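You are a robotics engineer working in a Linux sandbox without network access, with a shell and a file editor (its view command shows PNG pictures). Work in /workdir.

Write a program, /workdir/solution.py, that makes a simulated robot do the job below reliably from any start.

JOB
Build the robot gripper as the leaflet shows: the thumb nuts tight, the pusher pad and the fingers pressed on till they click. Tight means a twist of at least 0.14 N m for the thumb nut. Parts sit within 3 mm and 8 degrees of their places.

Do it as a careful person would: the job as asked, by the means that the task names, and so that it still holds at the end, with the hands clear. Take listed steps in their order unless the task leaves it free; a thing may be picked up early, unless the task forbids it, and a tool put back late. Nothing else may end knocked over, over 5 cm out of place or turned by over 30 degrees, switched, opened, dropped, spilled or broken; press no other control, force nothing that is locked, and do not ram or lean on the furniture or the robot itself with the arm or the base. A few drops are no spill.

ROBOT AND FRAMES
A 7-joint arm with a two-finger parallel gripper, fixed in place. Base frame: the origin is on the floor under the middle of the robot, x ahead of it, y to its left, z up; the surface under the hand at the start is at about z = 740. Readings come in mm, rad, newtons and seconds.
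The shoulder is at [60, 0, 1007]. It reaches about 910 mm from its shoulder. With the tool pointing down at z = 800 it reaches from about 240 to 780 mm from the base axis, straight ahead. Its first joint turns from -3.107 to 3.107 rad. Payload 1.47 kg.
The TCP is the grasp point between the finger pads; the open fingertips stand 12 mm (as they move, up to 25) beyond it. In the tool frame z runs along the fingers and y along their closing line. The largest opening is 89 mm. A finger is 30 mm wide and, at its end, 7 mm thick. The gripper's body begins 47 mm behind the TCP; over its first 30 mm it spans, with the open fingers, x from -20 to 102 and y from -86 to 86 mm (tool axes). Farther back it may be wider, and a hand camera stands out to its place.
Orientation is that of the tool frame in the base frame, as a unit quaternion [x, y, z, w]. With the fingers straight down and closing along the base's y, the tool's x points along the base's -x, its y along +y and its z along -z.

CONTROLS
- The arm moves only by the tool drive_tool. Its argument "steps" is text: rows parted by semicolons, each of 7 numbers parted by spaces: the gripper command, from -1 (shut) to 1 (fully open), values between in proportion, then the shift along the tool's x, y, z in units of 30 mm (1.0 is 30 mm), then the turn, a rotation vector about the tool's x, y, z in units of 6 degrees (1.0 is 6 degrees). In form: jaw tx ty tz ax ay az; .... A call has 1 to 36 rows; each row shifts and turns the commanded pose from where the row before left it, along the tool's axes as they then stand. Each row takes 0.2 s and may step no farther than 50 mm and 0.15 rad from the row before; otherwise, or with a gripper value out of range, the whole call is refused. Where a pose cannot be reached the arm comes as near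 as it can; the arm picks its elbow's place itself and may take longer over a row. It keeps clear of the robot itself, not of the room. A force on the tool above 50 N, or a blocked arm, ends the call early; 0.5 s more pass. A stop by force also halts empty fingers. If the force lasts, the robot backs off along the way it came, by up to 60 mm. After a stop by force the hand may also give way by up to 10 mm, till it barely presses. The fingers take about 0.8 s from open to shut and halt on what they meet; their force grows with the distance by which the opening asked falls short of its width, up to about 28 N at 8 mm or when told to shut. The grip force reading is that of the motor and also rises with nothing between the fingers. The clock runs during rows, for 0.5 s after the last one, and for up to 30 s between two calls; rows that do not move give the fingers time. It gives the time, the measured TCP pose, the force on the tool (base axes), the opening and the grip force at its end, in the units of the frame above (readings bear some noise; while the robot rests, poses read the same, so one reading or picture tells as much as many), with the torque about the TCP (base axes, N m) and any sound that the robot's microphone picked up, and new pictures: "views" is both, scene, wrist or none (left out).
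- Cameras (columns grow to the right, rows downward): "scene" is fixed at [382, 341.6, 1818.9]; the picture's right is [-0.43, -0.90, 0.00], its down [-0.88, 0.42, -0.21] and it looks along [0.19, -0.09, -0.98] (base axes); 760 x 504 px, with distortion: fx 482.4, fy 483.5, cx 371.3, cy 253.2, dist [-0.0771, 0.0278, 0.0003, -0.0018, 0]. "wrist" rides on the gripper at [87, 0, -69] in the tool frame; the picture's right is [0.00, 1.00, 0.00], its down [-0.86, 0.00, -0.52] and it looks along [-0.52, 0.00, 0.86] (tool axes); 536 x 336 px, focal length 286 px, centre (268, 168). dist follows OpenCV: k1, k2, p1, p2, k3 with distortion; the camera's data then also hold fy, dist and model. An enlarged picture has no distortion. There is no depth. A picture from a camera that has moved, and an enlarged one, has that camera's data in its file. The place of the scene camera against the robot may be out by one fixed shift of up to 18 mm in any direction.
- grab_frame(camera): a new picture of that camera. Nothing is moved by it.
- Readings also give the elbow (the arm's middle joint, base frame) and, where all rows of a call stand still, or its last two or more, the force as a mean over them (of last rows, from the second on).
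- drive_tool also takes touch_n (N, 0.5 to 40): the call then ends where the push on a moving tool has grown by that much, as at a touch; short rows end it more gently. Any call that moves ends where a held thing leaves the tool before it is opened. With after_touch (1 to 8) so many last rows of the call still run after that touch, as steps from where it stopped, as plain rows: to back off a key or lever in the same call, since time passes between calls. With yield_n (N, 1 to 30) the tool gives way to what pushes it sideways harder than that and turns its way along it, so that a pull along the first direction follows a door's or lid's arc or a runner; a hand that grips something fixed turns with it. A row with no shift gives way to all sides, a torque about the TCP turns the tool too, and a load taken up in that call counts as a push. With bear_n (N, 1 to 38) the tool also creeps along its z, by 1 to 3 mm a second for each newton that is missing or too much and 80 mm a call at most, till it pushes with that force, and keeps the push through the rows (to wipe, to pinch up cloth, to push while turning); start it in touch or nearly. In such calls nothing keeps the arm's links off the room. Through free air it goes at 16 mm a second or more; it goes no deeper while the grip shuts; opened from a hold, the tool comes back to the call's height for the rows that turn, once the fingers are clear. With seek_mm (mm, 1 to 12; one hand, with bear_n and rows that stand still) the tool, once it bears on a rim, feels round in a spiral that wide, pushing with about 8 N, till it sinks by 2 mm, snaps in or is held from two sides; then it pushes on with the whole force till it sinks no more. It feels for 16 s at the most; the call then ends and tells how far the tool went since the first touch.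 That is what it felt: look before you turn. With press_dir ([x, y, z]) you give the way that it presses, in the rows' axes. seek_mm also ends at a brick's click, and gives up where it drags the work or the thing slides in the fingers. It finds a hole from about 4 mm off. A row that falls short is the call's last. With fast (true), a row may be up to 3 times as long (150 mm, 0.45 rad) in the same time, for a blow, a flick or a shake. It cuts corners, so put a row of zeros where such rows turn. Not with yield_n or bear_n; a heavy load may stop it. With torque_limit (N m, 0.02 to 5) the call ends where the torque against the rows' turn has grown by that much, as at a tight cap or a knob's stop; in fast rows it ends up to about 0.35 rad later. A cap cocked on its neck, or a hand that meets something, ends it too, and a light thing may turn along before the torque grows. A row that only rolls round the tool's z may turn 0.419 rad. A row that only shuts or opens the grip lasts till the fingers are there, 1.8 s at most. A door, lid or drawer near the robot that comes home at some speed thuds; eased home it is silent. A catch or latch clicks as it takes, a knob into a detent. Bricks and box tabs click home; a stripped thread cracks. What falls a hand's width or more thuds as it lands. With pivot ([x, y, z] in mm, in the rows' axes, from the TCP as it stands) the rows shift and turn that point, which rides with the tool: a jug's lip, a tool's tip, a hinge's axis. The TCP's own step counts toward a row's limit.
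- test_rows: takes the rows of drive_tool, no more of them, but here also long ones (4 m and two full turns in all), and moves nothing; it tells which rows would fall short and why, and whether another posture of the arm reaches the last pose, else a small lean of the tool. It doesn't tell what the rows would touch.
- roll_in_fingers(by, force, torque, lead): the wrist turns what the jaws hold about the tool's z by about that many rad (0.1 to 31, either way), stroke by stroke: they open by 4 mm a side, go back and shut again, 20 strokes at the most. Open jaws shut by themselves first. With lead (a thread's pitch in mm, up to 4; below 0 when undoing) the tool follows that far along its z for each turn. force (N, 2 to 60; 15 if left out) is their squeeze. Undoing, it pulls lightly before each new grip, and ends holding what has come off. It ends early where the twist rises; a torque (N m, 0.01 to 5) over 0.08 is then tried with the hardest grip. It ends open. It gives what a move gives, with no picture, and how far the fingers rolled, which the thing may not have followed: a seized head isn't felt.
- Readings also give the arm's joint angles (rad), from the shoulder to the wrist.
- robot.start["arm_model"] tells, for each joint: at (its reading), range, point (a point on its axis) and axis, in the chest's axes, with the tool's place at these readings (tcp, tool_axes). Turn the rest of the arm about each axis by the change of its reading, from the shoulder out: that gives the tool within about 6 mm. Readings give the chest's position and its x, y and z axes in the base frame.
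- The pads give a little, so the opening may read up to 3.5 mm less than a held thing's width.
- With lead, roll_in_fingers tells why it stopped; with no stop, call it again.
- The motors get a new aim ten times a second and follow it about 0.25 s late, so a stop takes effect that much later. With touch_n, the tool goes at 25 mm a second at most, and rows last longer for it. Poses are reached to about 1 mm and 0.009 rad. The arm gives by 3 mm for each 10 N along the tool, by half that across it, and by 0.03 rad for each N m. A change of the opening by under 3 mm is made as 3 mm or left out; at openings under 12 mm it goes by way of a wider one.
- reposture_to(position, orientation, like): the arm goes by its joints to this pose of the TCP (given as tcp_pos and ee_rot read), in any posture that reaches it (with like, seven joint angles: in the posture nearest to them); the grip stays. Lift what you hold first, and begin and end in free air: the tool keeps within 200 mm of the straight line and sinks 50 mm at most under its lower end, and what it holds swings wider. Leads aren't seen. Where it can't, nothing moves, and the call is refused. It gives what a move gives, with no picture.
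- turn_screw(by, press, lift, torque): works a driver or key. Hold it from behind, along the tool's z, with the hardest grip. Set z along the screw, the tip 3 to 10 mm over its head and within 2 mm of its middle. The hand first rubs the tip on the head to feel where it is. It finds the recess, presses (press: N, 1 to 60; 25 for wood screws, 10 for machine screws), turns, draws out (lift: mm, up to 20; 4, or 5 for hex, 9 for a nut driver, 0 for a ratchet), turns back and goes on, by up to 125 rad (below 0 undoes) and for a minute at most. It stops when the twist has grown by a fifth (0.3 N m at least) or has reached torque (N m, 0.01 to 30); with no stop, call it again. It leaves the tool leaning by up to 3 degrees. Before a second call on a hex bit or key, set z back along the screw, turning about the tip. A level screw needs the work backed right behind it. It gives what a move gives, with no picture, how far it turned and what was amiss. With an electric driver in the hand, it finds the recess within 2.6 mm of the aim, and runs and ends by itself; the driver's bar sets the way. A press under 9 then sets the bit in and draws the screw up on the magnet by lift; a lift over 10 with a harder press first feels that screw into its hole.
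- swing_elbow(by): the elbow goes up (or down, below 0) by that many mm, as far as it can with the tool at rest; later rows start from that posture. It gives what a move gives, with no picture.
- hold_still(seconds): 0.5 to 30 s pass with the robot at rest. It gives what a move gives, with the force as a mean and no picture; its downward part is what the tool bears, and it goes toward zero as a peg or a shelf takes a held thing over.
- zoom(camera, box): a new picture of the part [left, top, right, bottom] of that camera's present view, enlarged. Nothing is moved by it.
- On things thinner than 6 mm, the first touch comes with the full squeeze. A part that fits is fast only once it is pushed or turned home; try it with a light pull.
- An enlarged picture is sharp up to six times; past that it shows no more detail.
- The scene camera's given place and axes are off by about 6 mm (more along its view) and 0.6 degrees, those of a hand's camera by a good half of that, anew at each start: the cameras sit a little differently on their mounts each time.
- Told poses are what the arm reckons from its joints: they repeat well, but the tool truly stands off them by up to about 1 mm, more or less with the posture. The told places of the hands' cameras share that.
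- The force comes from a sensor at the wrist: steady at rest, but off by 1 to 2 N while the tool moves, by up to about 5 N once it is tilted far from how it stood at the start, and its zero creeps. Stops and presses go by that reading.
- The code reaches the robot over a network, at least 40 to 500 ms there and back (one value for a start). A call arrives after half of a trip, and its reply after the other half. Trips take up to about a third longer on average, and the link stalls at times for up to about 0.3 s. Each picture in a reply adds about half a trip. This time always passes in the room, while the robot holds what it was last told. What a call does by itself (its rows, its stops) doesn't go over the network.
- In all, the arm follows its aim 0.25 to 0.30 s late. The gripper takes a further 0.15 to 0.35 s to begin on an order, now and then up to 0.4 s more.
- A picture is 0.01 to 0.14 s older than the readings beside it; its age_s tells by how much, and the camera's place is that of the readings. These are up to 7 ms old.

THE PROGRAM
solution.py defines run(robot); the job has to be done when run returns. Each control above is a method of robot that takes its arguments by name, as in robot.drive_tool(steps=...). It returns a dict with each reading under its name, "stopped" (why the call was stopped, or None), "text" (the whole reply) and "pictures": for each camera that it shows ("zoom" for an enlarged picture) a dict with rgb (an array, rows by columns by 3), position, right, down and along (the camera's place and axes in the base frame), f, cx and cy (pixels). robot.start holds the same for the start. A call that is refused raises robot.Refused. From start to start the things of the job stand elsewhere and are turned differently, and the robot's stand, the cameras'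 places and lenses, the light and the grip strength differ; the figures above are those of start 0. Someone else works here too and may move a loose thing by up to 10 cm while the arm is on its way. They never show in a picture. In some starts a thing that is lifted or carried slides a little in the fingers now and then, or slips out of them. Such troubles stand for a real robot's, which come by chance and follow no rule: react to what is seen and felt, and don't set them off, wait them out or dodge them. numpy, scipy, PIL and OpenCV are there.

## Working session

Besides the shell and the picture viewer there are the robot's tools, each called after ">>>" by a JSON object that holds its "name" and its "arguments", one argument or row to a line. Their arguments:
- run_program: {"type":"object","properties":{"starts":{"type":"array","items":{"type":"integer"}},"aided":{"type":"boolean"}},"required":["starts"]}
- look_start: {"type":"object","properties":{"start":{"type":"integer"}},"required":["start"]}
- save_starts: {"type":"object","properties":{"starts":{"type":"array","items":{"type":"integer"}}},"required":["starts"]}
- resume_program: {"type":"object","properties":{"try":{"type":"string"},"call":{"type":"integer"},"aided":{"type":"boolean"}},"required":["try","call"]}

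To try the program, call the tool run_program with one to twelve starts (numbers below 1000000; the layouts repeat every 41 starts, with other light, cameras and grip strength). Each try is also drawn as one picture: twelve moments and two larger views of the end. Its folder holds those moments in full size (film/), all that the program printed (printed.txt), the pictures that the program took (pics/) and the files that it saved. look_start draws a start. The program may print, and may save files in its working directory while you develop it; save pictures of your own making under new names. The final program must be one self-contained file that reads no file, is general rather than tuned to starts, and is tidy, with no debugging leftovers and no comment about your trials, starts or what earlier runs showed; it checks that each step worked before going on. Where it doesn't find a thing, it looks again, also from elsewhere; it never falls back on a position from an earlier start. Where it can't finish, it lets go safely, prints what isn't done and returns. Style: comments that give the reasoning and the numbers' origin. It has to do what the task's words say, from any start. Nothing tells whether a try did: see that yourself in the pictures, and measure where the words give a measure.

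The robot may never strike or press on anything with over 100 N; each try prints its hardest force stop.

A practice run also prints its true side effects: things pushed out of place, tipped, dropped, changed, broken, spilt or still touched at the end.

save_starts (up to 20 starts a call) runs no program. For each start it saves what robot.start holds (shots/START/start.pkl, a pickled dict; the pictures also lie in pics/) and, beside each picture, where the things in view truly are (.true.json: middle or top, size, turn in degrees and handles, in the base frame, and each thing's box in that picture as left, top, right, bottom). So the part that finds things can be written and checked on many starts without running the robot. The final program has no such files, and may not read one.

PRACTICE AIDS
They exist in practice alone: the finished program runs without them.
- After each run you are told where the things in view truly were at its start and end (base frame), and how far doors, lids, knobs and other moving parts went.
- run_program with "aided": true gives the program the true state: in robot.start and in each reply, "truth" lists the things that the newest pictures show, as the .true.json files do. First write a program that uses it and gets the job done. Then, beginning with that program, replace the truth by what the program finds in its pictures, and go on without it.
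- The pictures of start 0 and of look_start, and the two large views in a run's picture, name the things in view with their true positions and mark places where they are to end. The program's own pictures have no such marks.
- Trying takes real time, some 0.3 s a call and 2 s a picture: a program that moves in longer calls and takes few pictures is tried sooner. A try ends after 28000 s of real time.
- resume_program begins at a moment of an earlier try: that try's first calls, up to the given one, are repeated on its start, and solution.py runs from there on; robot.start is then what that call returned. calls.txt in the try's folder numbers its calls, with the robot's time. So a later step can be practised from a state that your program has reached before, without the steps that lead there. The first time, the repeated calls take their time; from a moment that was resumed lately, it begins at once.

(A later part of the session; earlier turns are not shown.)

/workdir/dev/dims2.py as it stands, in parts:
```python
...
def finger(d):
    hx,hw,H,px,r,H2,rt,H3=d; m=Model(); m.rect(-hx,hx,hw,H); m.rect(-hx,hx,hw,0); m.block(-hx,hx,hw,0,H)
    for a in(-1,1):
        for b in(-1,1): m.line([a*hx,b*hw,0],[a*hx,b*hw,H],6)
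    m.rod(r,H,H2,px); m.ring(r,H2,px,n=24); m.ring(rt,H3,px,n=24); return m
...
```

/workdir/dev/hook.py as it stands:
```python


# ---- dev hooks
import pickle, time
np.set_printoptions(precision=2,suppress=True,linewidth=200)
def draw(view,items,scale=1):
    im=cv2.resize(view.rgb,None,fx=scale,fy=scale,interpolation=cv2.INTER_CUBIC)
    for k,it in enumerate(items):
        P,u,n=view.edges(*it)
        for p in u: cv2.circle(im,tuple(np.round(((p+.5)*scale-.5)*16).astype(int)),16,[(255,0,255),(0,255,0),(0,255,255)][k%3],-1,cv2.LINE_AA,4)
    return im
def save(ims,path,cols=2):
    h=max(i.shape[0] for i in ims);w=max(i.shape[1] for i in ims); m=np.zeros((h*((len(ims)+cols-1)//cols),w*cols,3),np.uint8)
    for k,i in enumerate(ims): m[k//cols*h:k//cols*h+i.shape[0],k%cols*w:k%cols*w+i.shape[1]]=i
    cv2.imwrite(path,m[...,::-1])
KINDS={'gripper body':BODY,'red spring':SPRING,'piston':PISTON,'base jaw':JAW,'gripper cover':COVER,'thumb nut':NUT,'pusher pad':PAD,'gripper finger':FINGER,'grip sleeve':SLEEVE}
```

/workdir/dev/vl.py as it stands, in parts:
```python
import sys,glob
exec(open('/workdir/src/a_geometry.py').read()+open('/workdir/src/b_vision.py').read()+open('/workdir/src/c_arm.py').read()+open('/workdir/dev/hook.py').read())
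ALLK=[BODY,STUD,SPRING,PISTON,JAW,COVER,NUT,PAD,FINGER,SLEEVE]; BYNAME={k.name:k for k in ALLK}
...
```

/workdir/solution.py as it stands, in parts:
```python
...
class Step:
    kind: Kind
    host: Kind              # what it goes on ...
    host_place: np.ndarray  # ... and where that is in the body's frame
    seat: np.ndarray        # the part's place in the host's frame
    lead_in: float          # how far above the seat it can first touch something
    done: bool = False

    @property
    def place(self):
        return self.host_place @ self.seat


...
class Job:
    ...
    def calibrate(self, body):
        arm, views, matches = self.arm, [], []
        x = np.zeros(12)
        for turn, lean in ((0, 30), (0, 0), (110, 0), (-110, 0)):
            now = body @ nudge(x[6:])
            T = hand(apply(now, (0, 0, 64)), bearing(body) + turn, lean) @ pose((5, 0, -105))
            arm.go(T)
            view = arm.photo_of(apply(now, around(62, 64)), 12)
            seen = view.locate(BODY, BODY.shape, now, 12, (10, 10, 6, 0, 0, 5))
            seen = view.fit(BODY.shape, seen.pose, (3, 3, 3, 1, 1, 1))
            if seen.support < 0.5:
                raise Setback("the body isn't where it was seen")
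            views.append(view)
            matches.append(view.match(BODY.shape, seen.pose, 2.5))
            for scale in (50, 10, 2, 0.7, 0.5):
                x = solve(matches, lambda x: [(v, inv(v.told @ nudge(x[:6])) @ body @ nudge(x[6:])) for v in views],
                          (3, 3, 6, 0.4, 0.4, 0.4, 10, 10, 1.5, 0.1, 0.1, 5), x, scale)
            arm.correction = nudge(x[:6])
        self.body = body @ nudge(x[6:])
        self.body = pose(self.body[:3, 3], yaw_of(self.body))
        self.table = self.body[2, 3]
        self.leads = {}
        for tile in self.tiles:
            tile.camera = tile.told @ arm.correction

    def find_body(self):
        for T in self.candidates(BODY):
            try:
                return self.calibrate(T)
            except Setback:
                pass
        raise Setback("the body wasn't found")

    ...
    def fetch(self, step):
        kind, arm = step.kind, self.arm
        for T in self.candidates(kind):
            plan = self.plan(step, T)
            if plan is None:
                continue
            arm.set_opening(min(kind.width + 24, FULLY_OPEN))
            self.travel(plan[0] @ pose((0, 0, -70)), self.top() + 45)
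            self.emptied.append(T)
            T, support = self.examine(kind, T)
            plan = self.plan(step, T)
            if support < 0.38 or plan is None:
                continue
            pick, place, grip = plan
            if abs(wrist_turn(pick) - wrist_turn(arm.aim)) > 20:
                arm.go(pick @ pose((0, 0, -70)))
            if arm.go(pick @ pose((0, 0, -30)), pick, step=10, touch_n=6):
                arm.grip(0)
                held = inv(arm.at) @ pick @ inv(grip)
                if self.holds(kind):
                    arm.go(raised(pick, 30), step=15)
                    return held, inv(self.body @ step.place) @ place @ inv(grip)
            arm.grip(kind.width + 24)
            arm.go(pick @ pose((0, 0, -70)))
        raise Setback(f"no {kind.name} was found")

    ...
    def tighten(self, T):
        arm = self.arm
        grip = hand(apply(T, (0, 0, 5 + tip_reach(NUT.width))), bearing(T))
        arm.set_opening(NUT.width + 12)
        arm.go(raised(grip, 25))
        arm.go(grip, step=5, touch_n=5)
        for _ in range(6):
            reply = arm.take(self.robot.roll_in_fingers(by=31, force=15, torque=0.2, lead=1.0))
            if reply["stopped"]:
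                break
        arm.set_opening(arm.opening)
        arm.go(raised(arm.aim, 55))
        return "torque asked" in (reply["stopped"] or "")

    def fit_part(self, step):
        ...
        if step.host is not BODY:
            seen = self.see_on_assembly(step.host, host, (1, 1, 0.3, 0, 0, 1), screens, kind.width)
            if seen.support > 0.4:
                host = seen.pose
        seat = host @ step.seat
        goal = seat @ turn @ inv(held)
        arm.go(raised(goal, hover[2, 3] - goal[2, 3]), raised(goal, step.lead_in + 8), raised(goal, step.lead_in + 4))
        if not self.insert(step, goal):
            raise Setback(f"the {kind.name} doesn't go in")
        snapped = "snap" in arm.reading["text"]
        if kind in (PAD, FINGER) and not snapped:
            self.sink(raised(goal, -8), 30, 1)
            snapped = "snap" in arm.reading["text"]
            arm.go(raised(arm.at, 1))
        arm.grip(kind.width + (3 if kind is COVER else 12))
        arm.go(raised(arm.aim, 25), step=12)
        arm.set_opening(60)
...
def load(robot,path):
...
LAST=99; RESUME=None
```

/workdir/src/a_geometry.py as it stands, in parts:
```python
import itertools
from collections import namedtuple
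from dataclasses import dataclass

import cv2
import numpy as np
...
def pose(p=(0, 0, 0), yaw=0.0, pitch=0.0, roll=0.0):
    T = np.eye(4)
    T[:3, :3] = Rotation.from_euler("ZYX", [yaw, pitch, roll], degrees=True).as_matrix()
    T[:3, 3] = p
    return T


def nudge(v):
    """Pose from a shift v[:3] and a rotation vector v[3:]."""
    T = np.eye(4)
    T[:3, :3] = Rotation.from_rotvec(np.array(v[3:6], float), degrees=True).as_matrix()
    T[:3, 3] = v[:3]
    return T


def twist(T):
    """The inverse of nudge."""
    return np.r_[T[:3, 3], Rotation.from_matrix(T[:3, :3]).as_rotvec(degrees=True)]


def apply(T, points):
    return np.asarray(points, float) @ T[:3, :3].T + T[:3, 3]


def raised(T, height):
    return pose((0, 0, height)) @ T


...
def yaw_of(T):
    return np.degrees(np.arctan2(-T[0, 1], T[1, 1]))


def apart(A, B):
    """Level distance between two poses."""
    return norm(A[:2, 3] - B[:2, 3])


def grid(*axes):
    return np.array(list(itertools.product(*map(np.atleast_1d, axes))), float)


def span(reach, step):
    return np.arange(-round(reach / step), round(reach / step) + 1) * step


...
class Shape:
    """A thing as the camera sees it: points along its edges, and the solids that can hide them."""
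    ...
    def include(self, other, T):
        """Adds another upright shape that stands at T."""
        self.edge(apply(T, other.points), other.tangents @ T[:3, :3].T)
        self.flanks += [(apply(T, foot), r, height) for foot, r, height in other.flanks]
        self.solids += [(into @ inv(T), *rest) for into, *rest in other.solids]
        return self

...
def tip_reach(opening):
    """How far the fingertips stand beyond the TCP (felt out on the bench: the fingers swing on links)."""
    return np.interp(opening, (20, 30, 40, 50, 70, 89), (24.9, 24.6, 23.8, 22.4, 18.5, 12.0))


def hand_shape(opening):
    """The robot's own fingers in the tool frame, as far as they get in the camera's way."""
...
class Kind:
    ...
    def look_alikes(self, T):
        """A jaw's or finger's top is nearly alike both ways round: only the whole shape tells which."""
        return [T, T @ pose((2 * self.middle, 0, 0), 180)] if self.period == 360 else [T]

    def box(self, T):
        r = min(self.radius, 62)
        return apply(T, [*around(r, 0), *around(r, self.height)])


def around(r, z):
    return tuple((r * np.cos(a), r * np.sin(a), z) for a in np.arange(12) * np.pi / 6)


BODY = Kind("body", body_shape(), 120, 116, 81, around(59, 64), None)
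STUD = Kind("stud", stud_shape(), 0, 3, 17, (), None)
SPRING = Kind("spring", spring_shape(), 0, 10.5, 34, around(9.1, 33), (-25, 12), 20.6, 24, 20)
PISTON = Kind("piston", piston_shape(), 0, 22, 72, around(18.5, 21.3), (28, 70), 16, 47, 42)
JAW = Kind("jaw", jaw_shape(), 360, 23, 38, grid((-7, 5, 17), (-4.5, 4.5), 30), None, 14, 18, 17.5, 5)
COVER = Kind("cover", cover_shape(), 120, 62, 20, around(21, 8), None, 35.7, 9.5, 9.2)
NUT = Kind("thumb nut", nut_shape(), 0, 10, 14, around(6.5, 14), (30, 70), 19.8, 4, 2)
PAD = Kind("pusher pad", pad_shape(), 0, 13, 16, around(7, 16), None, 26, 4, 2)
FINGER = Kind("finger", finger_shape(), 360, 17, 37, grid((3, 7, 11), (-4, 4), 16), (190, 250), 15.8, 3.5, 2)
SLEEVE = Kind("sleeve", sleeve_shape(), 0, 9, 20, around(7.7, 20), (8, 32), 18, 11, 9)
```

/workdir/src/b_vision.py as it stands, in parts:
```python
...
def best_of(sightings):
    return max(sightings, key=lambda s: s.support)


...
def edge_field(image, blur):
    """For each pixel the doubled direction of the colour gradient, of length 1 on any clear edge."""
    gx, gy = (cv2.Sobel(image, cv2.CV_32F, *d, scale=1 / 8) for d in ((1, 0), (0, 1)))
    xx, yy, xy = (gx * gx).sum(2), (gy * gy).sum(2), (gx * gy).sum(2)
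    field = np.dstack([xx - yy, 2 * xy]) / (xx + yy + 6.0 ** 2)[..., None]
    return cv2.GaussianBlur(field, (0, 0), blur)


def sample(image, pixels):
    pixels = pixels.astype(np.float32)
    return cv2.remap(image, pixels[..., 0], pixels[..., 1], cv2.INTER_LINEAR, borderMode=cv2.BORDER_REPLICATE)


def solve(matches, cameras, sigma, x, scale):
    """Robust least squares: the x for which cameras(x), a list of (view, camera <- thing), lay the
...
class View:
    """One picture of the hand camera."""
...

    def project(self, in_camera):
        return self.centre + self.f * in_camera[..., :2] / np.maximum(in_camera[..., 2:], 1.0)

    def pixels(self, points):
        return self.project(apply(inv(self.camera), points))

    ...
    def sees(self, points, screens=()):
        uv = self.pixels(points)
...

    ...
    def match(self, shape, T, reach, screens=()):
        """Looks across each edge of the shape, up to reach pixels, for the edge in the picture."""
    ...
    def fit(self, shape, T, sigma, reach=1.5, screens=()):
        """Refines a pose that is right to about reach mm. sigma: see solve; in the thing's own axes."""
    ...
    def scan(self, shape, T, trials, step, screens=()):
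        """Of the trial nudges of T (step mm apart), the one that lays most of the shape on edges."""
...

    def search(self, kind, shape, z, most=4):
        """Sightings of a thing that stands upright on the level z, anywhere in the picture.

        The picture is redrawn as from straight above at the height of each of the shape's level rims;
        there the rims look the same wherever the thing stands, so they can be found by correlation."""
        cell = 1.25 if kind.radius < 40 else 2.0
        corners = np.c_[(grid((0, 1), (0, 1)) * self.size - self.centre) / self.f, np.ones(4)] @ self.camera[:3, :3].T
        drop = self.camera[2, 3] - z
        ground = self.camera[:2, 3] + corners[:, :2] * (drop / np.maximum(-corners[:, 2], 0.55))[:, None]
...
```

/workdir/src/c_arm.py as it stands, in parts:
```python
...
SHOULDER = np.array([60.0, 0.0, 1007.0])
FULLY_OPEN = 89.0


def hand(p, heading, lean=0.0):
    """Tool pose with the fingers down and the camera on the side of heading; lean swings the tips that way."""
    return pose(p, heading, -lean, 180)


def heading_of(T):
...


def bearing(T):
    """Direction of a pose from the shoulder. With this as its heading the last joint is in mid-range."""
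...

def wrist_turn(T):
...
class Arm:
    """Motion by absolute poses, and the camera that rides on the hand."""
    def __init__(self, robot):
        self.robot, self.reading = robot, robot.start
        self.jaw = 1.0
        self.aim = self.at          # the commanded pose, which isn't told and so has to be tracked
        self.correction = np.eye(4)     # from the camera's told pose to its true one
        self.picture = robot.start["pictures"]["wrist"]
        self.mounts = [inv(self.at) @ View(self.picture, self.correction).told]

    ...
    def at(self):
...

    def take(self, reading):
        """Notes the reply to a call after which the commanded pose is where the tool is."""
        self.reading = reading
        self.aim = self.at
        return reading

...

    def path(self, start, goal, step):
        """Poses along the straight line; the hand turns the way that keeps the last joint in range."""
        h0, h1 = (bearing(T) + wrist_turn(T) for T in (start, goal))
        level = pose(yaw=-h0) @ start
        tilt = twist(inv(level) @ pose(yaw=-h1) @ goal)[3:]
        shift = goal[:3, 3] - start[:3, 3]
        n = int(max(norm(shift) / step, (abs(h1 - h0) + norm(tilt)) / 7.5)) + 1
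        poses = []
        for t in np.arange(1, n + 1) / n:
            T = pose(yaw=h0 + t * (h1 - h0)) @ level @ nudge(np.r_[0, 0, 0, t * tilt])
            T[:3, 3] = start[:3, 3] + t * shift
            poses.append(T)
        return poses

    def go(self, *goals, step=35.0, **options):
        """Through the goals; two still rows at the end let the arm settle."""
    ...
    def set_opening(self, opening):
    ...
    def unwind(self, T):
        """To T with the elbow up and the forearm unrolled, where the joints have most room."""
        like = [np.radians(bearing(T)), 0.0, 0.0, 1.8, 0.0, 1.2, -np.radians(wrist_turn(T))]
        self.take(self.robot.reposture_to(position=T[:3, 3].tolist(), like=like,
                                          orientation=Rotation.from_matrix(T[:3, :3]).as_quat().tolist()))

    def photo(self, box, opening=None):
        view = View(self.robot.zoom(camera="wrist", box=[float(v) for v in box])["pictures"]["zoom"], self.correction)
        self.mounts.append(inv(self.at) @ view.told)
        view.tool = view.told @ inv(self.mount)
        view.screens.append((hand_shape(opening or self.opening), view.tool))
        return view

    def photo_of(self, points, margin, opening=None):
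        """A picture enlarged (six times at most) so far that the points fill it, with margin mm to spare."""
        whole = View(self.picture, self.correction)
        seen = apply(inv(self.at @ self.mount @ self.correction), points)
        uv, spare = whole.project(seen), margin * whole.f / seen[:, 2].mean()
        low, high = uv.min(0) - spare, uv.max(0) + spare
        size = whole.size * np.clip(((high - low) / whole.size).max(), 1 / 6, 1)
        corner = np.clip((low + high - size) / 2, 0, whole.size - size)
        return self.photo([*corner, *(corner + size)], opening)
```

View /workdir/pics/a.png

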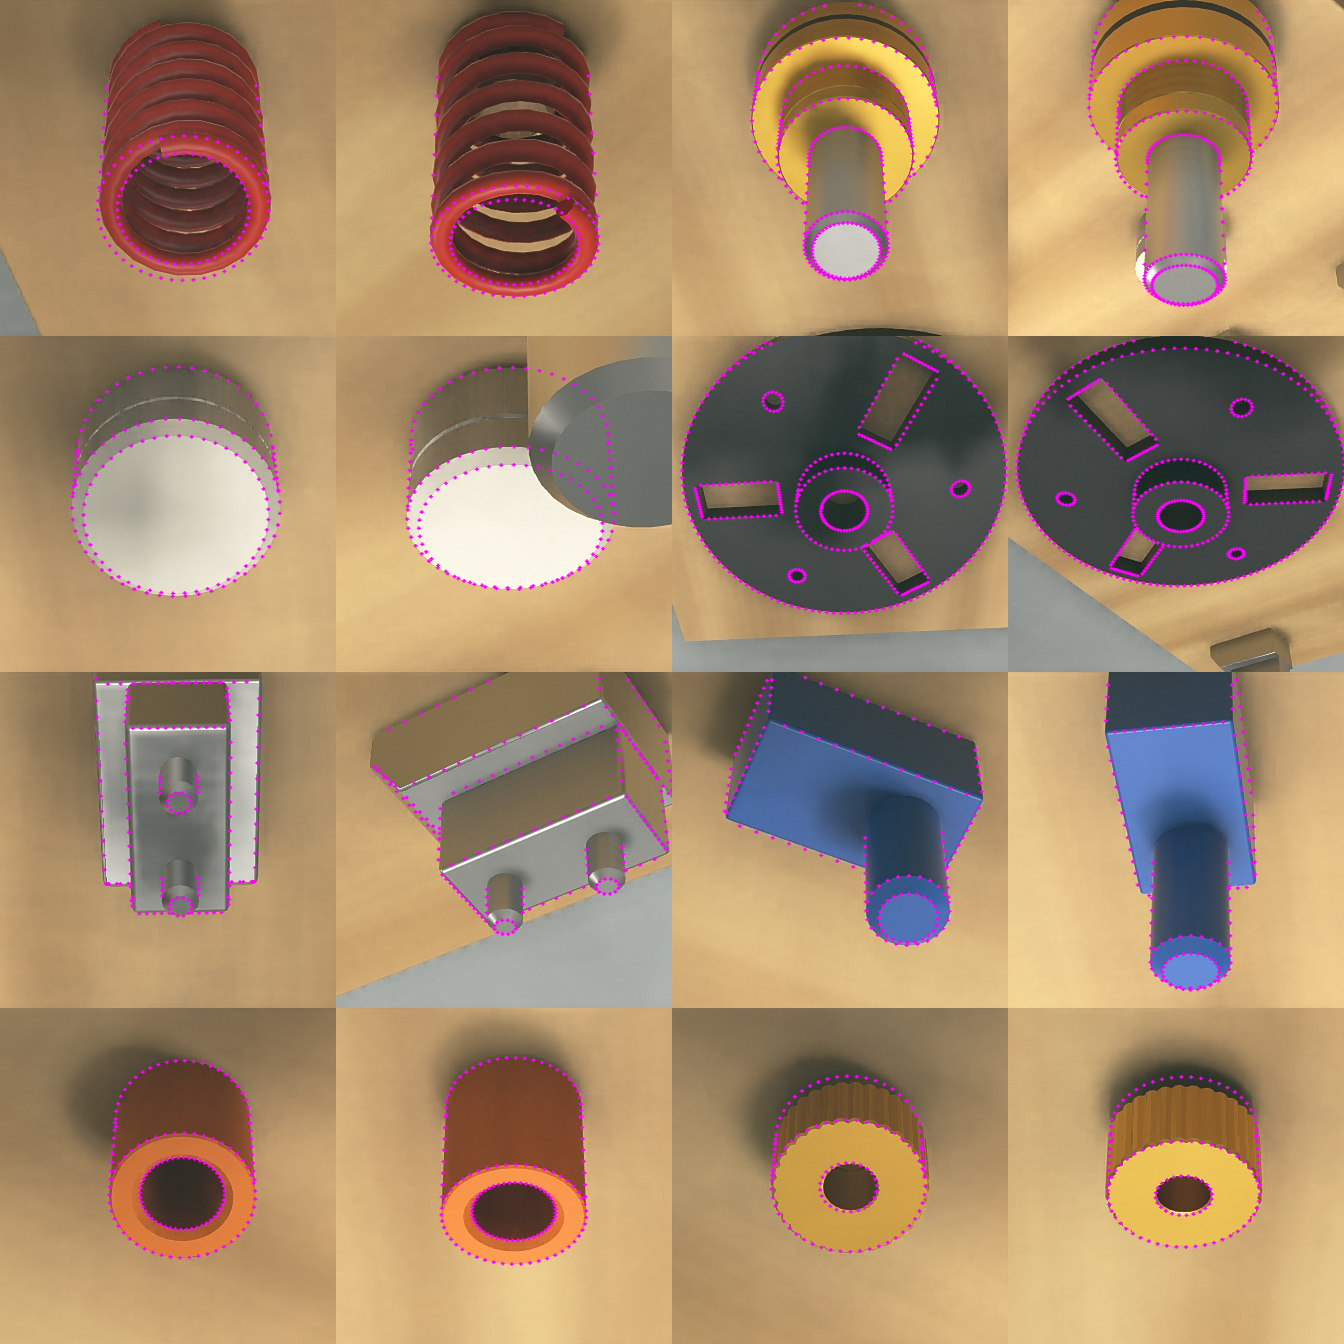

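```bash
cd /workdir && cp -r src src_v015 && python3 - <<'EOF'
import re
s=open('src/c_arm.py').read()
s=s.replace('''FULLY_OPEN = 89.0

''','''FULLY_OPEN = 89.0


class Setback(Exception):
    """Something didn't work out; the step is begun again from what can be seen."""

''')
old=s[s.index('    def take(self, reading):'):s.index('    def path(self')]
new='''    def call(self, control, **arguments):
        """Any control that moves; listens, and notices when a held part is gone."""
        try:
            self.reading = control(**arguments)
        except self.robot.Refused as refusal:
            raise Setback(f"the robot refused a move ({refusal})") from refusal
        self.clicked |= bool(re.search(r"heard:.*(snap|click)", self.reading["text"]))
        if self.load and not self.grips(self.load):
            kind, self.load, self.aim = self.load, None, self.at
            raise Setback(f"the {kind.name} slipped out of the fingers")
        return self.reading["stopped"]

    def grips(self, kind):
        """The opening reads up to 3.5 mm less than the held width."""
        return abs(self.opening - kind.width + 1) < 3.5

    def drive(self, poses, **options):
        """One row for each pose. Returns whether the call ran to its end."""
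        for i in range(0, len(poses), 36):
            chunk = poses[i:i + 36]
            rows = [[self.jaw, *(twist(inv(A) @ B) / (30, 30, 30, 6, 6, 6))] for A, B in zip([self.aim, *chunk], chunk)]
            steps = "; ".join(" ".join(f"{v:.5f}" for v in row) for row in rows)
            if self.call(self.robot.drive_tool, steps=steps, **options):
                self.aim = self.at
                return False
            self.aim = chunk[-1]
        if not options:
            # In free air the arm settles within 0.3 mm of its aim, so a lasting miss is an error of the tracking.
            self.aim = self.aim @ nudge(0.7 * twist(inv(self.aim) @ self.at))
        return True

'''
s=s.replace(old,new)
s=s.replace('''        self.take(self.robot.reposture_to(position=T[:3, 3].tolist(), like=like,
                                          orientation=Rotation.from_matrix(T[:3, :3]).as_quat().tolist()))
''','''        self.call(self.robot.reposture_to, position=T[:3, 3].tolist(), like=like,
                  orientation=Rotation.from_matrix(T[:3, :3]).as_quat().tolist())
        self.aim = self.at
''')
s=s.replace('''        self.correction = np.eye(4)''','''        self.load = None            # the kind of part in the fingers
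        self.clicked = False
        self.correction = np.eye(4)''')
open('src/c_arm.py','w').write(s)
s=open('src/a_geometry.py').read()
s=s.replace('import itertools\n','import itertools\nimport re\n')
open('src/a_geometry.py','w').write(s)
EOF
cat > src/d_job.py <<'EOF'


# ----------------------------------------------------------------------- job

@dataclass(eq=False)
class Step:
    kind: Kind
    host: Kind              # what it goes on ...
    host_place: np.ndarray  # ... and where that is in the body's frame
    seat: np.ndarray        # the part's place in the host's frame
    # Heights above the seat:
    lead_in: float          # where it can first touch something
    guided: float           # below this it has found its way in
    deepest: float          # as far as the hand takes it; below 0 the arm's give makes a light push
    done: bool = False

    @property
    def place(self):
        return self.host_place @ self.seat


def leaflet():
    """The leaflet's steps in its order. The spring and the cover are let go early, and drop the rest of
    the way, because the fingertips would meet the bore's rim and the jaws' ribs."""
    thirds = [pose(yaw=yaw) for yaw in (0, 120, 240)]
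    piston = Step(PISTON, BODY, pose(), pose((0, 0, 26)), 38, 5, -3)
    jaws = [Step(JAW, BODY, pose(), third @ pose((35.9, 0, 48)), 16, 11, -3) for third in thirds]
    fingers = [Step(FINGER, JAW, jaw.place, pose((5, 0, 30)), 8, 5, -2) for jaw in jaws]
    return [Step(SPRING, BODY, pose(), pose((0, 0, 26)), 38, 17, 15), piston, *jaws,
            Step(COVER, BODY, pose(), pose((0, 0, 64)), 34, 10, 4.5),
            *(Step(NUT, STUD, third @ pose((-45, 0, 64)), pose((0, 0, 8)), 9, 8, 3) for third in thirds),
            Step(PAD, PISTON, piston.place, pose((0, 0, 63)), 9, 5, -2), *fingers,
            *(Step(SLEEVE, FINGER, finger.place, pose((-7, 0, 16.1)), 21, 17, -4) for finger in fingers)]


# The survey: (radius from the shoulder, bearings) of tiles of about 380 x 240 mm that overlap by a third.
TILES = ((430, (42, 6, -30)), (575, (-32, -7, 19, 45)), (715, (42, 19, -4, -27)))
TILE_BOX = (100, 0, 436, 210)       # the part of the picture above the open fingers
BOARD = 20.0
UPRIGHT = (3, 3, 0.7, 0, 0, 5)
PLAY = 9.0      # the fingers open by this much more than a part's width: clear of it, but not into its neighbours
# Where a part doesn't go in it is tried this far aside (tool x, y). The fits leave 0.4 to 0.9 mm of play,
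# and the pictures tell less along the tool's x, which the camera sees at a slant.
SIDE_STEPS = ((0, 0), (0.9, 0), (-0.9, 0), (0, 0.6), (0, -0.6), (0.9, 0.6), (-0.9, -0.6), (0.9, -0.6), (-0.9, 0.6))


class Job:
    def __init__(self, robot):
        self.robot, self.arm = robot, Arm(robot)
        self.steps = leaflet()
        self.table = 740.0
        self.body = None
        self.calibrated = False
        self.tiles, self.leads, self.emptied = [], {}, []
        self.held = self.origin = None      # the held part in the tool's frame, and where it stood

    # ---- finding

    def overlook(self, radius, azimuth):
        self.arm.go(hand(SHOULDER + apply(pose(yaw=azimuth), (min(radius, 720) - 58, 0, 58)), azimuth, 20))

    def survey(self, shift=0):
        self.rise(1000)
        self.arm.unwind(hand(SHOULDER + apply(pose(yaw=20), (380, 0, 58)), 20, 20))
        self.arm.set_opening(FULLY_OPEN)
        self.tiles, self.leads, self.emptied = [], {}, []
        for radius, azimuths in TILES:
            for azimuth in azimuths:
                self.overlook(radius - 6 * abs(shift), azimuth + shift)
                self.tiles.append(self.arm.photo(TILE_BOX))

    def shape_of(self, kind):
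        return self.assembly() if kind is BODY else kind.shape

    def sightings(self, kind, level):
        if (kind, level) not in self.leads:
            found = [s for tile in self.tiles for s in tile.search(kind, self.shape_of(kind), self.table + level)]
            self.leads[kind, level] = sorted(found, key=lambda s: -s.support)
        return self.leads[kind, level]

    def examine(self, kind, T, margin):
        view = self.arm.photo_of(kind.box(T), margin)
        return view, best_of(view.locate(kind, self.shape_of(kind), W, 8, UPRIGHT) for W in kind.look_alikes(T))

    def candidates(self, kind):
        for shift in (None, 0, 10, -10):
            if shift is not None:
                self.survey(shift)
            tried = []
            for level in (0,) if kind is BODY else (BOARD, 0):
                for T, support in self.sightings(kind, level):
                    if support < 0.4 or any(apart(T, E) < 15 for E in tried + self.emptied):
                        continue
                    if kind is not BODY and apart(T, self.body) < 70:
                        continue
                    tried.append(T)
                    if support < 0.65:
                        self.rise(1000)
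                        self.arm.set_opening(FULLY_OPEN)
                        self.overlook(apart(T, pose(SHOULDER)), bearing(T))
                        T, support = self.examine(kind, T, 12)[1]
                    if support > 0.38:
                        yield T

    def rise(self, z):
        if self.arm.aim[2, 3] < z - 1:
            T = self.arm.aim
            self.arm.go(T @ pose((0, 0, (z - T[2, 3]) / T[2, 2])))

    def calibrate(self, body):
        arm, views, matches = self.arm, [], []
        x = np.zeros(12)
        for turn, lean in ((0, 30), (0, 0), (110, 0), (-110, 0)):
            now = body @ nudge(x[6:])
            T = hand(apply(now, (0, 0, 64)), bearing(body) + turn, lean) @ pose((5, 0, -105))
            arm.go(T)
            view = arm.photo_of(apply(now, around(62, 64)), 12)
            seen = view.locate(BODY, BODY.shape, now, 12, (10, 10, 6, 0, 0, 5))
            seen = view.fit(BODY.shape, seen.pose, (3, 3, 3, 1, 1, 1))
            # A body that was moved between two of these views would spoil the result.
            if seen.support < 0.5 or len(views) > 1 and apart(seen.pose, now) > 6:
                raise Setback("the body isn't where it was seen")
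            views.append(view)
            matches.append(view.match(BODY.shape, seen.pose, 2.5))
            for scale in (50, 10, 2, 0.7, 0.5):
                x = solve(matches, lambda x: [(v, inv(v.told @ nudge(x[:6])) @ body @ nudge(x[6:])) for v in views],
                          (3, 3, 6, 0.4, 0.4, 0.4, 10, 10, 1.5, 0.1, 0.1, 5), x, scale)
            arm.correction = nudge(x[:6])
        body = body @ nudge(x[6:])
        self.body, self.table, self.calibrated = pose(body[:3, 3], yaw_of(body)), body[2, 3], True
        self.leads = {}
        for tile in self.tiles:
            tile.camera = tile.told @ arm.correction

    def find_body(self):
        for T in self.candidates(BODY):
            try:
                if not self.calibrated:
                    return self.calibrate(T)
                # The three ways round look alike only while the same is fitted on all sides.
                self.body = T
                self.stand_over(raised(T, 64))
                return self.see_assembly()
            except Setback:
                self.body = None
        raise Setback("the body wasn't found")

    # ---- the assembly so far

    def assembly(self):
        shape = Shape().include(BODY.shape, pose())
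        for step in self.steps:
            if step.done and step.kind is not SPRING:
                shape.include(step.kind.shape, step.place)
        return shape

    def top(self):
        return self.table + max([BODY.height] + [s.place[2, 3] + s.kind.height for s in self.steps if s.done])

    def stand_over(self, T):
        """With open, empty fingers above a place on the assembly, from where it is seen well."""
        self.arm.set_opening(60)
        self.travel(hand((*T[:2, 3], max(self.top() + 60, T[2, 3] + 90)), bearing(T)))

    def see_assembly(self):
        view = self.arm.photo_of(apply(self.body, around(62, 66)), 3)
        body = pose((*self.body[:2, 3], self.table), yaw_of(self.body))
        seen = view.locate(BODY, self.assembly(), body, 5, (2, 2, 0.3, 0, 0, 2), self.in_the_way())
        if seen.support < 0.35:
            self.body = None
            raise Setback("the body isn't where it was")
        self.body = seen.pose

    def in_the_way(self):
        return [(self.arm.load.shape, self.arm.at @ self.held)] if self.arm.load else []

    def see_on_assembly(self, kind, T, sigma):
        view = self.arm.photo_of(kind.box(T), 5)
        others = [(s.kind.shape, self.body @ s.place) for s in self.steps if s.done and s.kind not in (kind, SPRING)]
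        if kind is not STUD:
            others.append((BODY.shape, self.body))
        return view.locate(kind, kind.shape, T, 3, sigma, self.in_the_way() + others)

    def seat_of(self, step):
        """The step's seat as the pictures show it now: the hosts have play, so each is looked at itself."""
        self.see_assembly()
        host = self.body @ step.host_place
        if step.host is not BODY:
            seen = self.see_on_assembly(step.host, host, (1, 1, 0.3, 0, 0, 1))
            if seen.support > 0.4:
                host = seen.pose
        return host @ step.seat

    def sits(self, kind, T, slack=2.5):
        """Whether the part is seen at T; the job allows 3 mm and 8 degrees."""
        seen = self.see_on_assembly(kind, T, (1 if kind is JAW else 0.5, 0.5, 2, 0, 0, 2))
        off = twist(inv(T) @ seen.pose)
        return seen.support > 0.45 and norm(off[:2]) < 2.5 and abs(off[2]) < slack and abs(off[5]) < 5

    # ---- taking a part

    def plan(self, step, T, view=None):
        """(tool pose at the part, the part's pose in the tool, its turn on the seat), with the least lean,
        room for the fingers if a view is given, and the least turn of the wrist."""
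        kind, seat = step.kind, self.body @ step.place
        for lean in np.arange(0, 41, 5):
            options = []
            for side, tilt in grid((0, 180), (lean, -lean) if kind.period == 360 else lean):
                shift = -7 * np.clip(tilt / 10, -1, 1)
                height = max(kind.tips, kind.floor + (15 - abs(shift)) * np.sin(np.radians(lean)))
                grip = (hand((kind.middle, 0, height), side + 90 * (kind is COVER), tilt)
                        @ pose((-shift, 0, -tip_reach(kind.width))))
                turns = [pose(yaw=yaw) for yaw in np.arange(0, 360, kind.period or 360)]
                turn = min(turns, key=lambda turn: abs(wrist_turn(seat @ turn @ grip)))
                place = seat @ turn @ grip
                if kind.period:
                    picks = [T @ turn @ grip for turn in turns]
                else:
                    picks = [pose(T[:3, 3], bearing(T) - side + yaw) @ grip for yaw in span(90, 30)]
                for pick in picks:
                    if all(map(in_reach, (pick, raised(pick, 30), place, raised(place, 80)))):
                        cost = max(abs(wrist_turn(pick)), abs(wrist_turn(place))) + 0.1 * abs(wrist_turn(pick))
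                        if view and not kind.period:
                            cost += 2000 * max(0.0, view.clutter(kind, T, pick) - 0.04)
                        options.append((cost, pick, inv(grip), turn))
            if options:
                return min(options, key=lambda option: option[0])[1:]
        return None

    def travel(self, goal, floor=None):
        """To the goal, the way there with the TCP no lower than floor: the fingertips 20 mm over the assembly."""
        floor = floor or self.top() + 45

        def lifted(T):
            return T @ pose((0, 0, (floor - T[2, 3]) / T[2, 2] if T[2, 3] < floor else 0))
        self.arm.go(lifted(self.arm.aim), lifted(goal), goal)

    def fetch(self, step):
        """Finds the step's part and lifts it. Returns how it is to be turned on its seat."""
        kind, arm = step.kind, self.arm
        for T in self.candidates(kind):
            plan = self.plan(step, T)
            if plan is None:
                continue
            arm.set_opening(kind.width + PLAY)
            self.travel(plan[0] @ pose((0, 0, -70)))
            self.emptied.append(T)
            view, (T, support) = self.examine(kind, T, 12 if kind.period else 24)
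            plan = self.plan(step, T, view)
            if support < 0.38 or plan is None:
                raise Setback(f"the {kind.name} isn't where it was seen")
            pick, held, turn = plan
            if abs(wrist_turn(pick) - wrist_turn(arm.aim)) > 20:
                arm.go(pick @ pose((0, 0, -70)))
            if arm.go(pick @ pose((0, 0, -30)), pick, step=10, touch_n=5):
                arm.grip(0)
                if arm.grips(kind):
                    arm.load, self.origin = kind, pick @ held
                    self.held = inv(arm.at) @ self.origin
                    arm.go(raised(pick, 30), step=15)
                    return turn
                arm.grip(kind.width + PLAY)
            arm.go(pick @ pose((0, 0, -70)))
            raise Setback(f"the fingers didn't get the {kind.name}")
        raise Missing(f"no {kind.name} was found")

    def let_go(self):
        arm, kind = self.arm, self.arm.load
        arm.go(arm.at)      # takes the load off, so that the hand doesn't spring forward
        arm.load = None
        arm.grip(kind.width + (3 if kind is COVER else PLAY))   # beside the cover's boss stand the jaws' pins
        arm.go(raised(arm.aim, 25), step=12)

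    def put_back(self):
        """Stands the held part where it came from."""
        goal = self.origin @ inv(self.held)
        self.travel(raised(goal, 15), self.top() + 25 + goal[2, 3] - self.origin[2, 3])
        self.sink(raised(goal, -3), 5, 2)
        self.let_go()

    # ---- putting it on

    def see_held(self):
        """Measures how the part lies in the fingers. Between the pads it can only slide and swing."""
        kind, arm = self.arm.load, self.arm
        view = arm.photo_of(kind.box(arm.at @ self.held), 8)
        T = view.tool @ self.held
        seen = view.locate(kind, kind.shape, T, 3, (1.5, 1.5, 0.7, 1, 1, 1))
        if seen.support < 0.7:
            pads = view.tool @ pose((0, 0, 15))
            for swing in span(24, 4):
                W = view.scan(kind.shape, pads @ pose(pitch=swing) @ inv(pads) @ T,
                              np.c_[grid(span(8, 0.8), 0, np.arange(-4, 12, 0.8)) @ self.held[:3, :3],
                                    np.zeros((420, 3))], 0.8)
                other = view.fit(kind.shape, W, (1.5, 1.5, 1.5, 2, 2, 2))
                if other.support > seen.support + 0.05:
                    seen = other
        if seen.support < 0.3:
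            raise Setback(f"the {kind.name} isn't seen in the fingers")
        self.held = inv(view.tool) @ seen.pose

    def sink(self, goal, force, row):
        """Straight to the goal in rows of that length, or till the push has grown by force."""
        return self.arm.drive(self.arm.path(self.arm.aim, goal, row) + [goal], touch_n=force)

    def insert(self, step, goal):
        """Lowers the held part towards the tool pose goal. Returns whether it went in."""
        arm = self.arm
        for side_step in SIDE_STEPS:
            aim = pose(apply(pose(yaw=heading_of(goal)), (*side_step, 0))) @ goal
            arm.go(raised(aim, step.lead_in + 8), raised(aim, step.lead_in + 3))
            # Gently at first: a part that stands on a rim swings in the fingers under about 10 N.
            if not self.sink(raised(aim, step.deepest), 6, 2) and arm.at[2, 3] - aim[2, 3] < step.guided:
                if arm.at[2, 3] - aim[2, 3] > step.deepest + 4.5:
                    self.sink(raised(aim, step.deepest - 2), 18, 2)
            if arm.at[2, 3] - aim[2, 3] < step.guided:
                return True
            arm.go(raised(aim, step.lead_in + 8))
        return False

    def bring(self, step):
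        """Fetches the part and leaves it on its seat, which is returned."""
        kind, arm = step.kind, self.arm
        turn = self.fetch(step)
        for _ in range(3):
            seat = self.body @ step.place @ turn
            hover = raised(seat, self.top() + 25 - seat[2, 3]) @ inv(self.held)
            if kind is COVER:       # held right above the body it would hide it
                hover = pose(apply(pose(yaw=heading_of(hover)), (-90, 0, 0))) @ hover
            self.travel(hover, hover[2, 3])
            self.see_held()
            seat = self.seat_of(step)
            goal = seat @ turn @ inv(self.held)
            arm.go(raised(goal, self.top() + 25 - seat[2, 3]))
            if self.insert(step, goal):
                self.let_go()
                arm.set_opening(60)
                arm.go(raised(goal, 55))
                return seat
        raise Setback(f"the {kind.name} doesn't go in")

    # ---- making it fast

    def press_home(self, kind, T):
        """Presses on the part's top with shut fingers till it clicks."""
        arm = self.arm
        top = hand(apply(T, (-7 * (kind is FINGER), 0, kind.height + tip_reach(0))), heading_of(arm.aim))
        # The arm gives by 1 mm for 2.3 N, so these depths make about 27, 35 and 40 N. As it gives, the hand
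        # would drift outwards by 0.15 mm for each mm; aiming inwards by as much keeps the push straight.
        way = apply(pose(yaw=bearing(top)), (-0.15, 0, -1))
        arm.set_opening(0)
        arm.go(raised(top, 30), raised(top, 5), step=8)
        for depth in (13, 16.5, 19):
            if not arm.clicked:
                self.sink(pose(depth * way) @ top, 40, 1.5)
                arm.go(raised(top, 3), step=6)
        arm.go(raised(top, 20))
        arm.set_opening(60)
        arm.go(raised(top, 45))
        if not arm.clicked:
            raise Setback(f"the {kind.name} didn't click")

    def tighten(self, T):
        """Turns the nut that stands at T down its 1 mm thread till the twist is 0.2 N m: 0.14 and a margin."""
        arm = self.arm
        grip = hand(apply(T, (0, 0, 5 + tip_reach(NUT.width))), bearing(T))
        arm.set_opening(NUT.width + PLAY)
        arm.go(raised(grip, 25))
        stopped = None
        if arm.go(grip, step=5, touch_n=5):
            for _ in range(5):      # a call makes about 17 rad, and the nut needs 38
                stopped = stopped or arm.call(self.robot.roll_in_fingers, by=31, force=15, torque=0.2, lead=1.0)
            arm.aim = arm.at
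        arm.set_opening(arm.opening)
        arm.go(raised(arm.aim, 60))
        arm.set_opening(60)
        arm.unwind(raised(grip, 55))
        if "torque asked" not in (stopped or ""):
            raise Setback(f"the {NUT.name} didn't get tight")

    def attempt(self, step, again):
        kind, seat = step.kind, None
        if self.body is None:
            self.find_body()
        # A nut stands 6 mm above its seat till it is turned.
        lift, slack = (4, 6) if kind is NUT else (0, 2.5)
        if again:       # the part may be on its seat already
            self.stand_over(self.body @ step.place)
            seat = self.seat_of(step)
        if seat is None or not self.sits(kind, raised(seat, lift), slack):
            self.arm.clicked = False
            seat = self.bring(step)
            if not self.sits(kind, raised(seat, lift), slack + 2 * (kind in (PAD, FINGER))):
                raise Setback(f"the {kind.name} isn't on its seat")
        if kind is NUT:
            self.tighten(raised(seat, 6))
        elif kind in (PAD, FINGER) and not self.arm.clicked:
            self.press_home(kind, seat)
        else:
            return
        if not self.sits(kind, self.seat_of(step)):
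            raise Setback(f"the {kind.name} isn't home")

    def complete(self, step):
        for again in range(6):
            try:
                self.attempt(step, again)
                step.done = True
                return
            except Setback as setback:
                print(f"Setback: {setback}.")
                self.tiles, self.leads = [], {}     # things may have moved
                if self.arm.load:
                    with suppress(Setback):
                        self.put_back()
        raise Missing(f"the {step.kind.name} couldn't be fitted")


class Missing(Exception):
    """The job can't go on."""


def run(robot):
    job = Job(robot)
    try:
        for step in job.steps:
            job.complete(step)
    except Missing as reason:
        print(f"Stopped: {reason}. Not done:", ", ".join(s.kind.name for s in job.steps if not s.done))
    with suppress(Setback):
        job.rise(1000)
EOF
python3 - <<'EOF'
s=open('/workdir/src/a_geometry.py').read()
s=s.replace('from dataclasses','from contextlib import suppress\nfrom dataclasses')
open('/workdir/src/a_geometry.py','w').write(s)
s=open('/workdir/src/b_vision.py').read()
s=s.replace('''    def search(self, kind''','''    def clutter(self, kind, T, tool):
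        """The share of the ground under the open fingers at tool that shows edges: a neighbour may stand there."""
        side = kind.width / 2 + np.arange(3, 18)
        spots = apply(tool, grid(span(17, 1), np.r_[-side, side], 24))
        spots[:, 2] = T[2, 3] + 5
        spots = spots[self.sees(spots, [(kind.shape, T)]) & (norm(spots[:, :2] - T[:2, 3], axis=1) > kind.radius + 3)]
        if not len(spots):
            return 0.0
        return np.mean(norm(sample(self.roughness, self.pixels(spots)[None])[0], axis=1) > 0.25)

    def search(self, kind''')
s=s.replace('''    def project(self, in_camera):''','''    @cached_property
    def roughness(self):
        return edge_field(self.image, 1.5)

    def project(self, in_camera):''')
open('/workdir/src/b_vision.py','w').write(s)
s=open('/workdir/src/a_geometry.py').read()
s=s.replace('from dataclasses import dataclass\n','from dataclasses import dataclass\nfrom functools import cached_property\n')
open('/workdir/src/a_geometry.py','w').write(s)
s=open('/workdir/src/c_arm.py').read()
s=s.replace('def photo(self, box, opening=None):','def photo(self, box):').replace('hand_shape(opening or self.opening)','hand_shape(self.load.width if self.load else self.opening)')
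s=s.replace('def photo_of(self, points, margin, opening=None):','def photo_of(self, points, margin):').replace('(corner + size)], opening)','(corner + size)])')
open('/workdir/src/c_arm.py','w').write(s)
EOF
cat > dev/trace.py <<'EOF'

# ---- dev tracing
import os
class Spy:
    def __init__(s,r,n0=0): s.r=r; s.start=r.start; s.Refused=r.Refused; s.n=n0; s.last=r.start; s.truth=r.start.get('truth')
    def __getattr__(s,name):
        f=getattr(s.r,name)
        def g(**k):
            s.n+=1
            o=f(**k)
            if o.get('truth'): s.truth=o['truth']; pickle.dump(o['truth'],open(f'truth{s.n:03d}.pkl','wb'))
            if 'tcp_pos' in o:
                opt={a:b for a,b in k.items() if a not in('steps','position','orientation','like')}
                snd=[l for l in o['text'].split('\n') if 'sound' in l.lower() or 'hear' in l.lower() or 'click' in l.lower()]
                LOG(f"  #{s.n} {name[:5]} {k['steps'].count(';')+1 if 'steps' in k else ''} {opt or ''} t={o['clock']:.0f} p={np.array(o['tcp_pos'])} F={np.array(o['ft_force'])} w={o['gripper_width']} {(o['stopped'] or '').replace('the force on the tool changed by as much as was asked','TOUCH').split('; the commanded')[0]} {snd or ''}")
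                if opt and set(opt)-{'touch_n'}: LOG('     TEXT',o['text'].split('chest axes')[-1].replace('\n',' | ')[90:600])
            return o
        return g
_log=open('trace.txt','w')
def LOG(*a): _print(*a,file=_log,flush=True)
_print=print
def print(*a): _print(f'#{SPY[0].n}',*a); LOG('!!!',*a)
T0=time.time(); _n=[0]; SPY=[None]
def keep(self,kind,shape,T,s,reach,sigma,screens):
    _n[0]+=1
    LOG(f"  v{_n[0]:03d} {kind.name} sup={s.support:.2f} at={s.pose[:3,3]} yaw={yaw_of(s.pose):.1f} d={twist(inv(T)@s.pose)} px/mm={self.scale(T):.1f}")
    im=draw(self,[(shape,s.pose,screens)]); cv2.putText(im,f'{_n[0]} {kind.name} {s.support:.2f}',(4,16),0,.55,(255,255,0),2)
    cv2.imwrite(f'v{_n[0]:03d}.jpg',im[...,::-1])
    pickle.dump(dict(rgb=self.rgb,f=self.f,centre=self.centre,camera=self.camera,told=self.told,tool=getattr(self,'tool',None),kind=kind.name,T=T,pose=s.pose,reach=reach,sigma=sigma,shape=vars(shape),screens=[(vars(a),b) for a,b in [*self.screens,*screens]]),open(f'v{_n[0]:03d}.pkl','wb'))
_locate=View.locate
def locate(self,kind,shape,T,reach,sigma,screens=()):
    s=_locate(self,kind,shape,T,reach,sigma,screens); keep(self,kind,shape,T,s,reach,sigma,screens)
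    return s
View.locate=locate
ALLK=[BODY,SPRING,PISTON,JAW,COVER,NUT,PAD,FINGER,SLEEVE]
def tile_dict(t): return dict(rgb=t.rgb,f=t.f,cx=t.centre[0]+.5,cy=t.centre[1]+.5,right=t.told[:3,0],down=t.told[:3,1],along=t.told[:3,2],position=t.told[:3,3])
SIMPLE=(int,float,bool,type(None),np.ndarray,np.floating)
def dump(job,i,name=None):
    a=job.arm
    st=dict(i=i,n=SPY[0].n,arm={k:v for k,v in vars(a).items() if k in('jaw','aim','correction','picture','mounts','clicked')},
      job={k:v for k,v in vars(job).items() if isinstance(v,SIMPLE) or k=='emptied'},
      tiles=[tile_dict(t) for t in job.tiles],done=[s.done for s in job.steps])
    pickle.dump(st,open(name or f'state{i:02d}.pkl','wb'))
_init=Job.__init__
def init(job,robot):
    if not RESUME: return _init(job,robot)
    st=pickle.load(open(RESUME,'rb'))
    robot.start=dict(robot.start); robot.start['pictures']={'wrist':st['arm']['picture']}; robot.n=st['n']
    _init(job,robot); vars(job.arm).update(st['arm']); vars(job).update(st['job'])
    job.tiles=[View(t,job.arm.correction) for t in st['tiles']]
    for s,p in zip(job.steps,st['done']): s.done=p
Job.__init__=init
_complete=Job.complete
def complete(job,s):
    i=job.steps.index(s)
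    if s.done or i>LAST: return
    dump(job,i); LOG(f'=== step {i} {s.kind.name} at call {SPY[0].n} real {int(time.time()-T0)}')
    if SKIP and s.kind is NUT: s.seat=raised(s.seat,0)
    _complete(job,s)
Job.complete=complete
_attempt=Job.attempt
def attempt(job,s,again):
    if again:
        dump(job,job.steps.index(s),f'retry{SPY[0].n:03d}.pkl'); LOG(f'=== retry at call {SPY[0].n}')
    if SKIP and s.kind is NUT:
        try: return _attempt(job,s,again)
        except Skip: return
    return _attempt(job,s,again)
Job.attempt=attempt
class Skip(Exception): pass
_tighten=Job.tighten
def tighten(job,T):
    if SKIP: raise Skip()
    return _tighten(job,T)
Job.tighten=tighten
_see_held=Job.see_held
def see_held(job):
    h=job.held; _see_held(job); LOG('  held moved',job.held[:3,3]-h[:3,3],twist(job.held@inv(h))[3:])
Job.see_held=see_held
_plan=Job.plan
def plan(job,step,T,view=None):
    p=_plan(job,step,T,view)
    if view and p: LOG(f'  plan wrist={wrist_turn(p[0]):.0f} lean={np.degrees(np.arccos(-p[0][2,2])):.0f} clutter={view.clutter(step.kind,T,p[0]):.2f}')
    return p
Job.plan=plan
_run=run
def run(robot):
    SPY[0]=Spy(robot); _run(SPY[0]); LOG('END real',int(time.time()-T0))
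EOF
cat > mk.sh <<'EOF'
#!/bin/bash
# [SKIP=1] mk.sh LAST [RESUME_STATE]
cd /workdir
R=None; [ -n "$2" ] && R="'/workdir/runs/$2'"
(cat src/[a-z]_*.py dev/hook.py dev/trace.py $EXTRA; echo "LAST=${1:-99}; RESUME=$R; SKIP=${SKIP:-0}") > solution.py
python3 -m py_compile solution.py
EOF
SKIP=1 ./mk.sh; python3 -m pyflakes solution.py 2>&1 | head; df -h /workdir | tail -1; du -sh runs
```

```text
python3.13: No module named pyflakes
/dev/vda        252G  2.3G   79G   3% /
897M	runs
```

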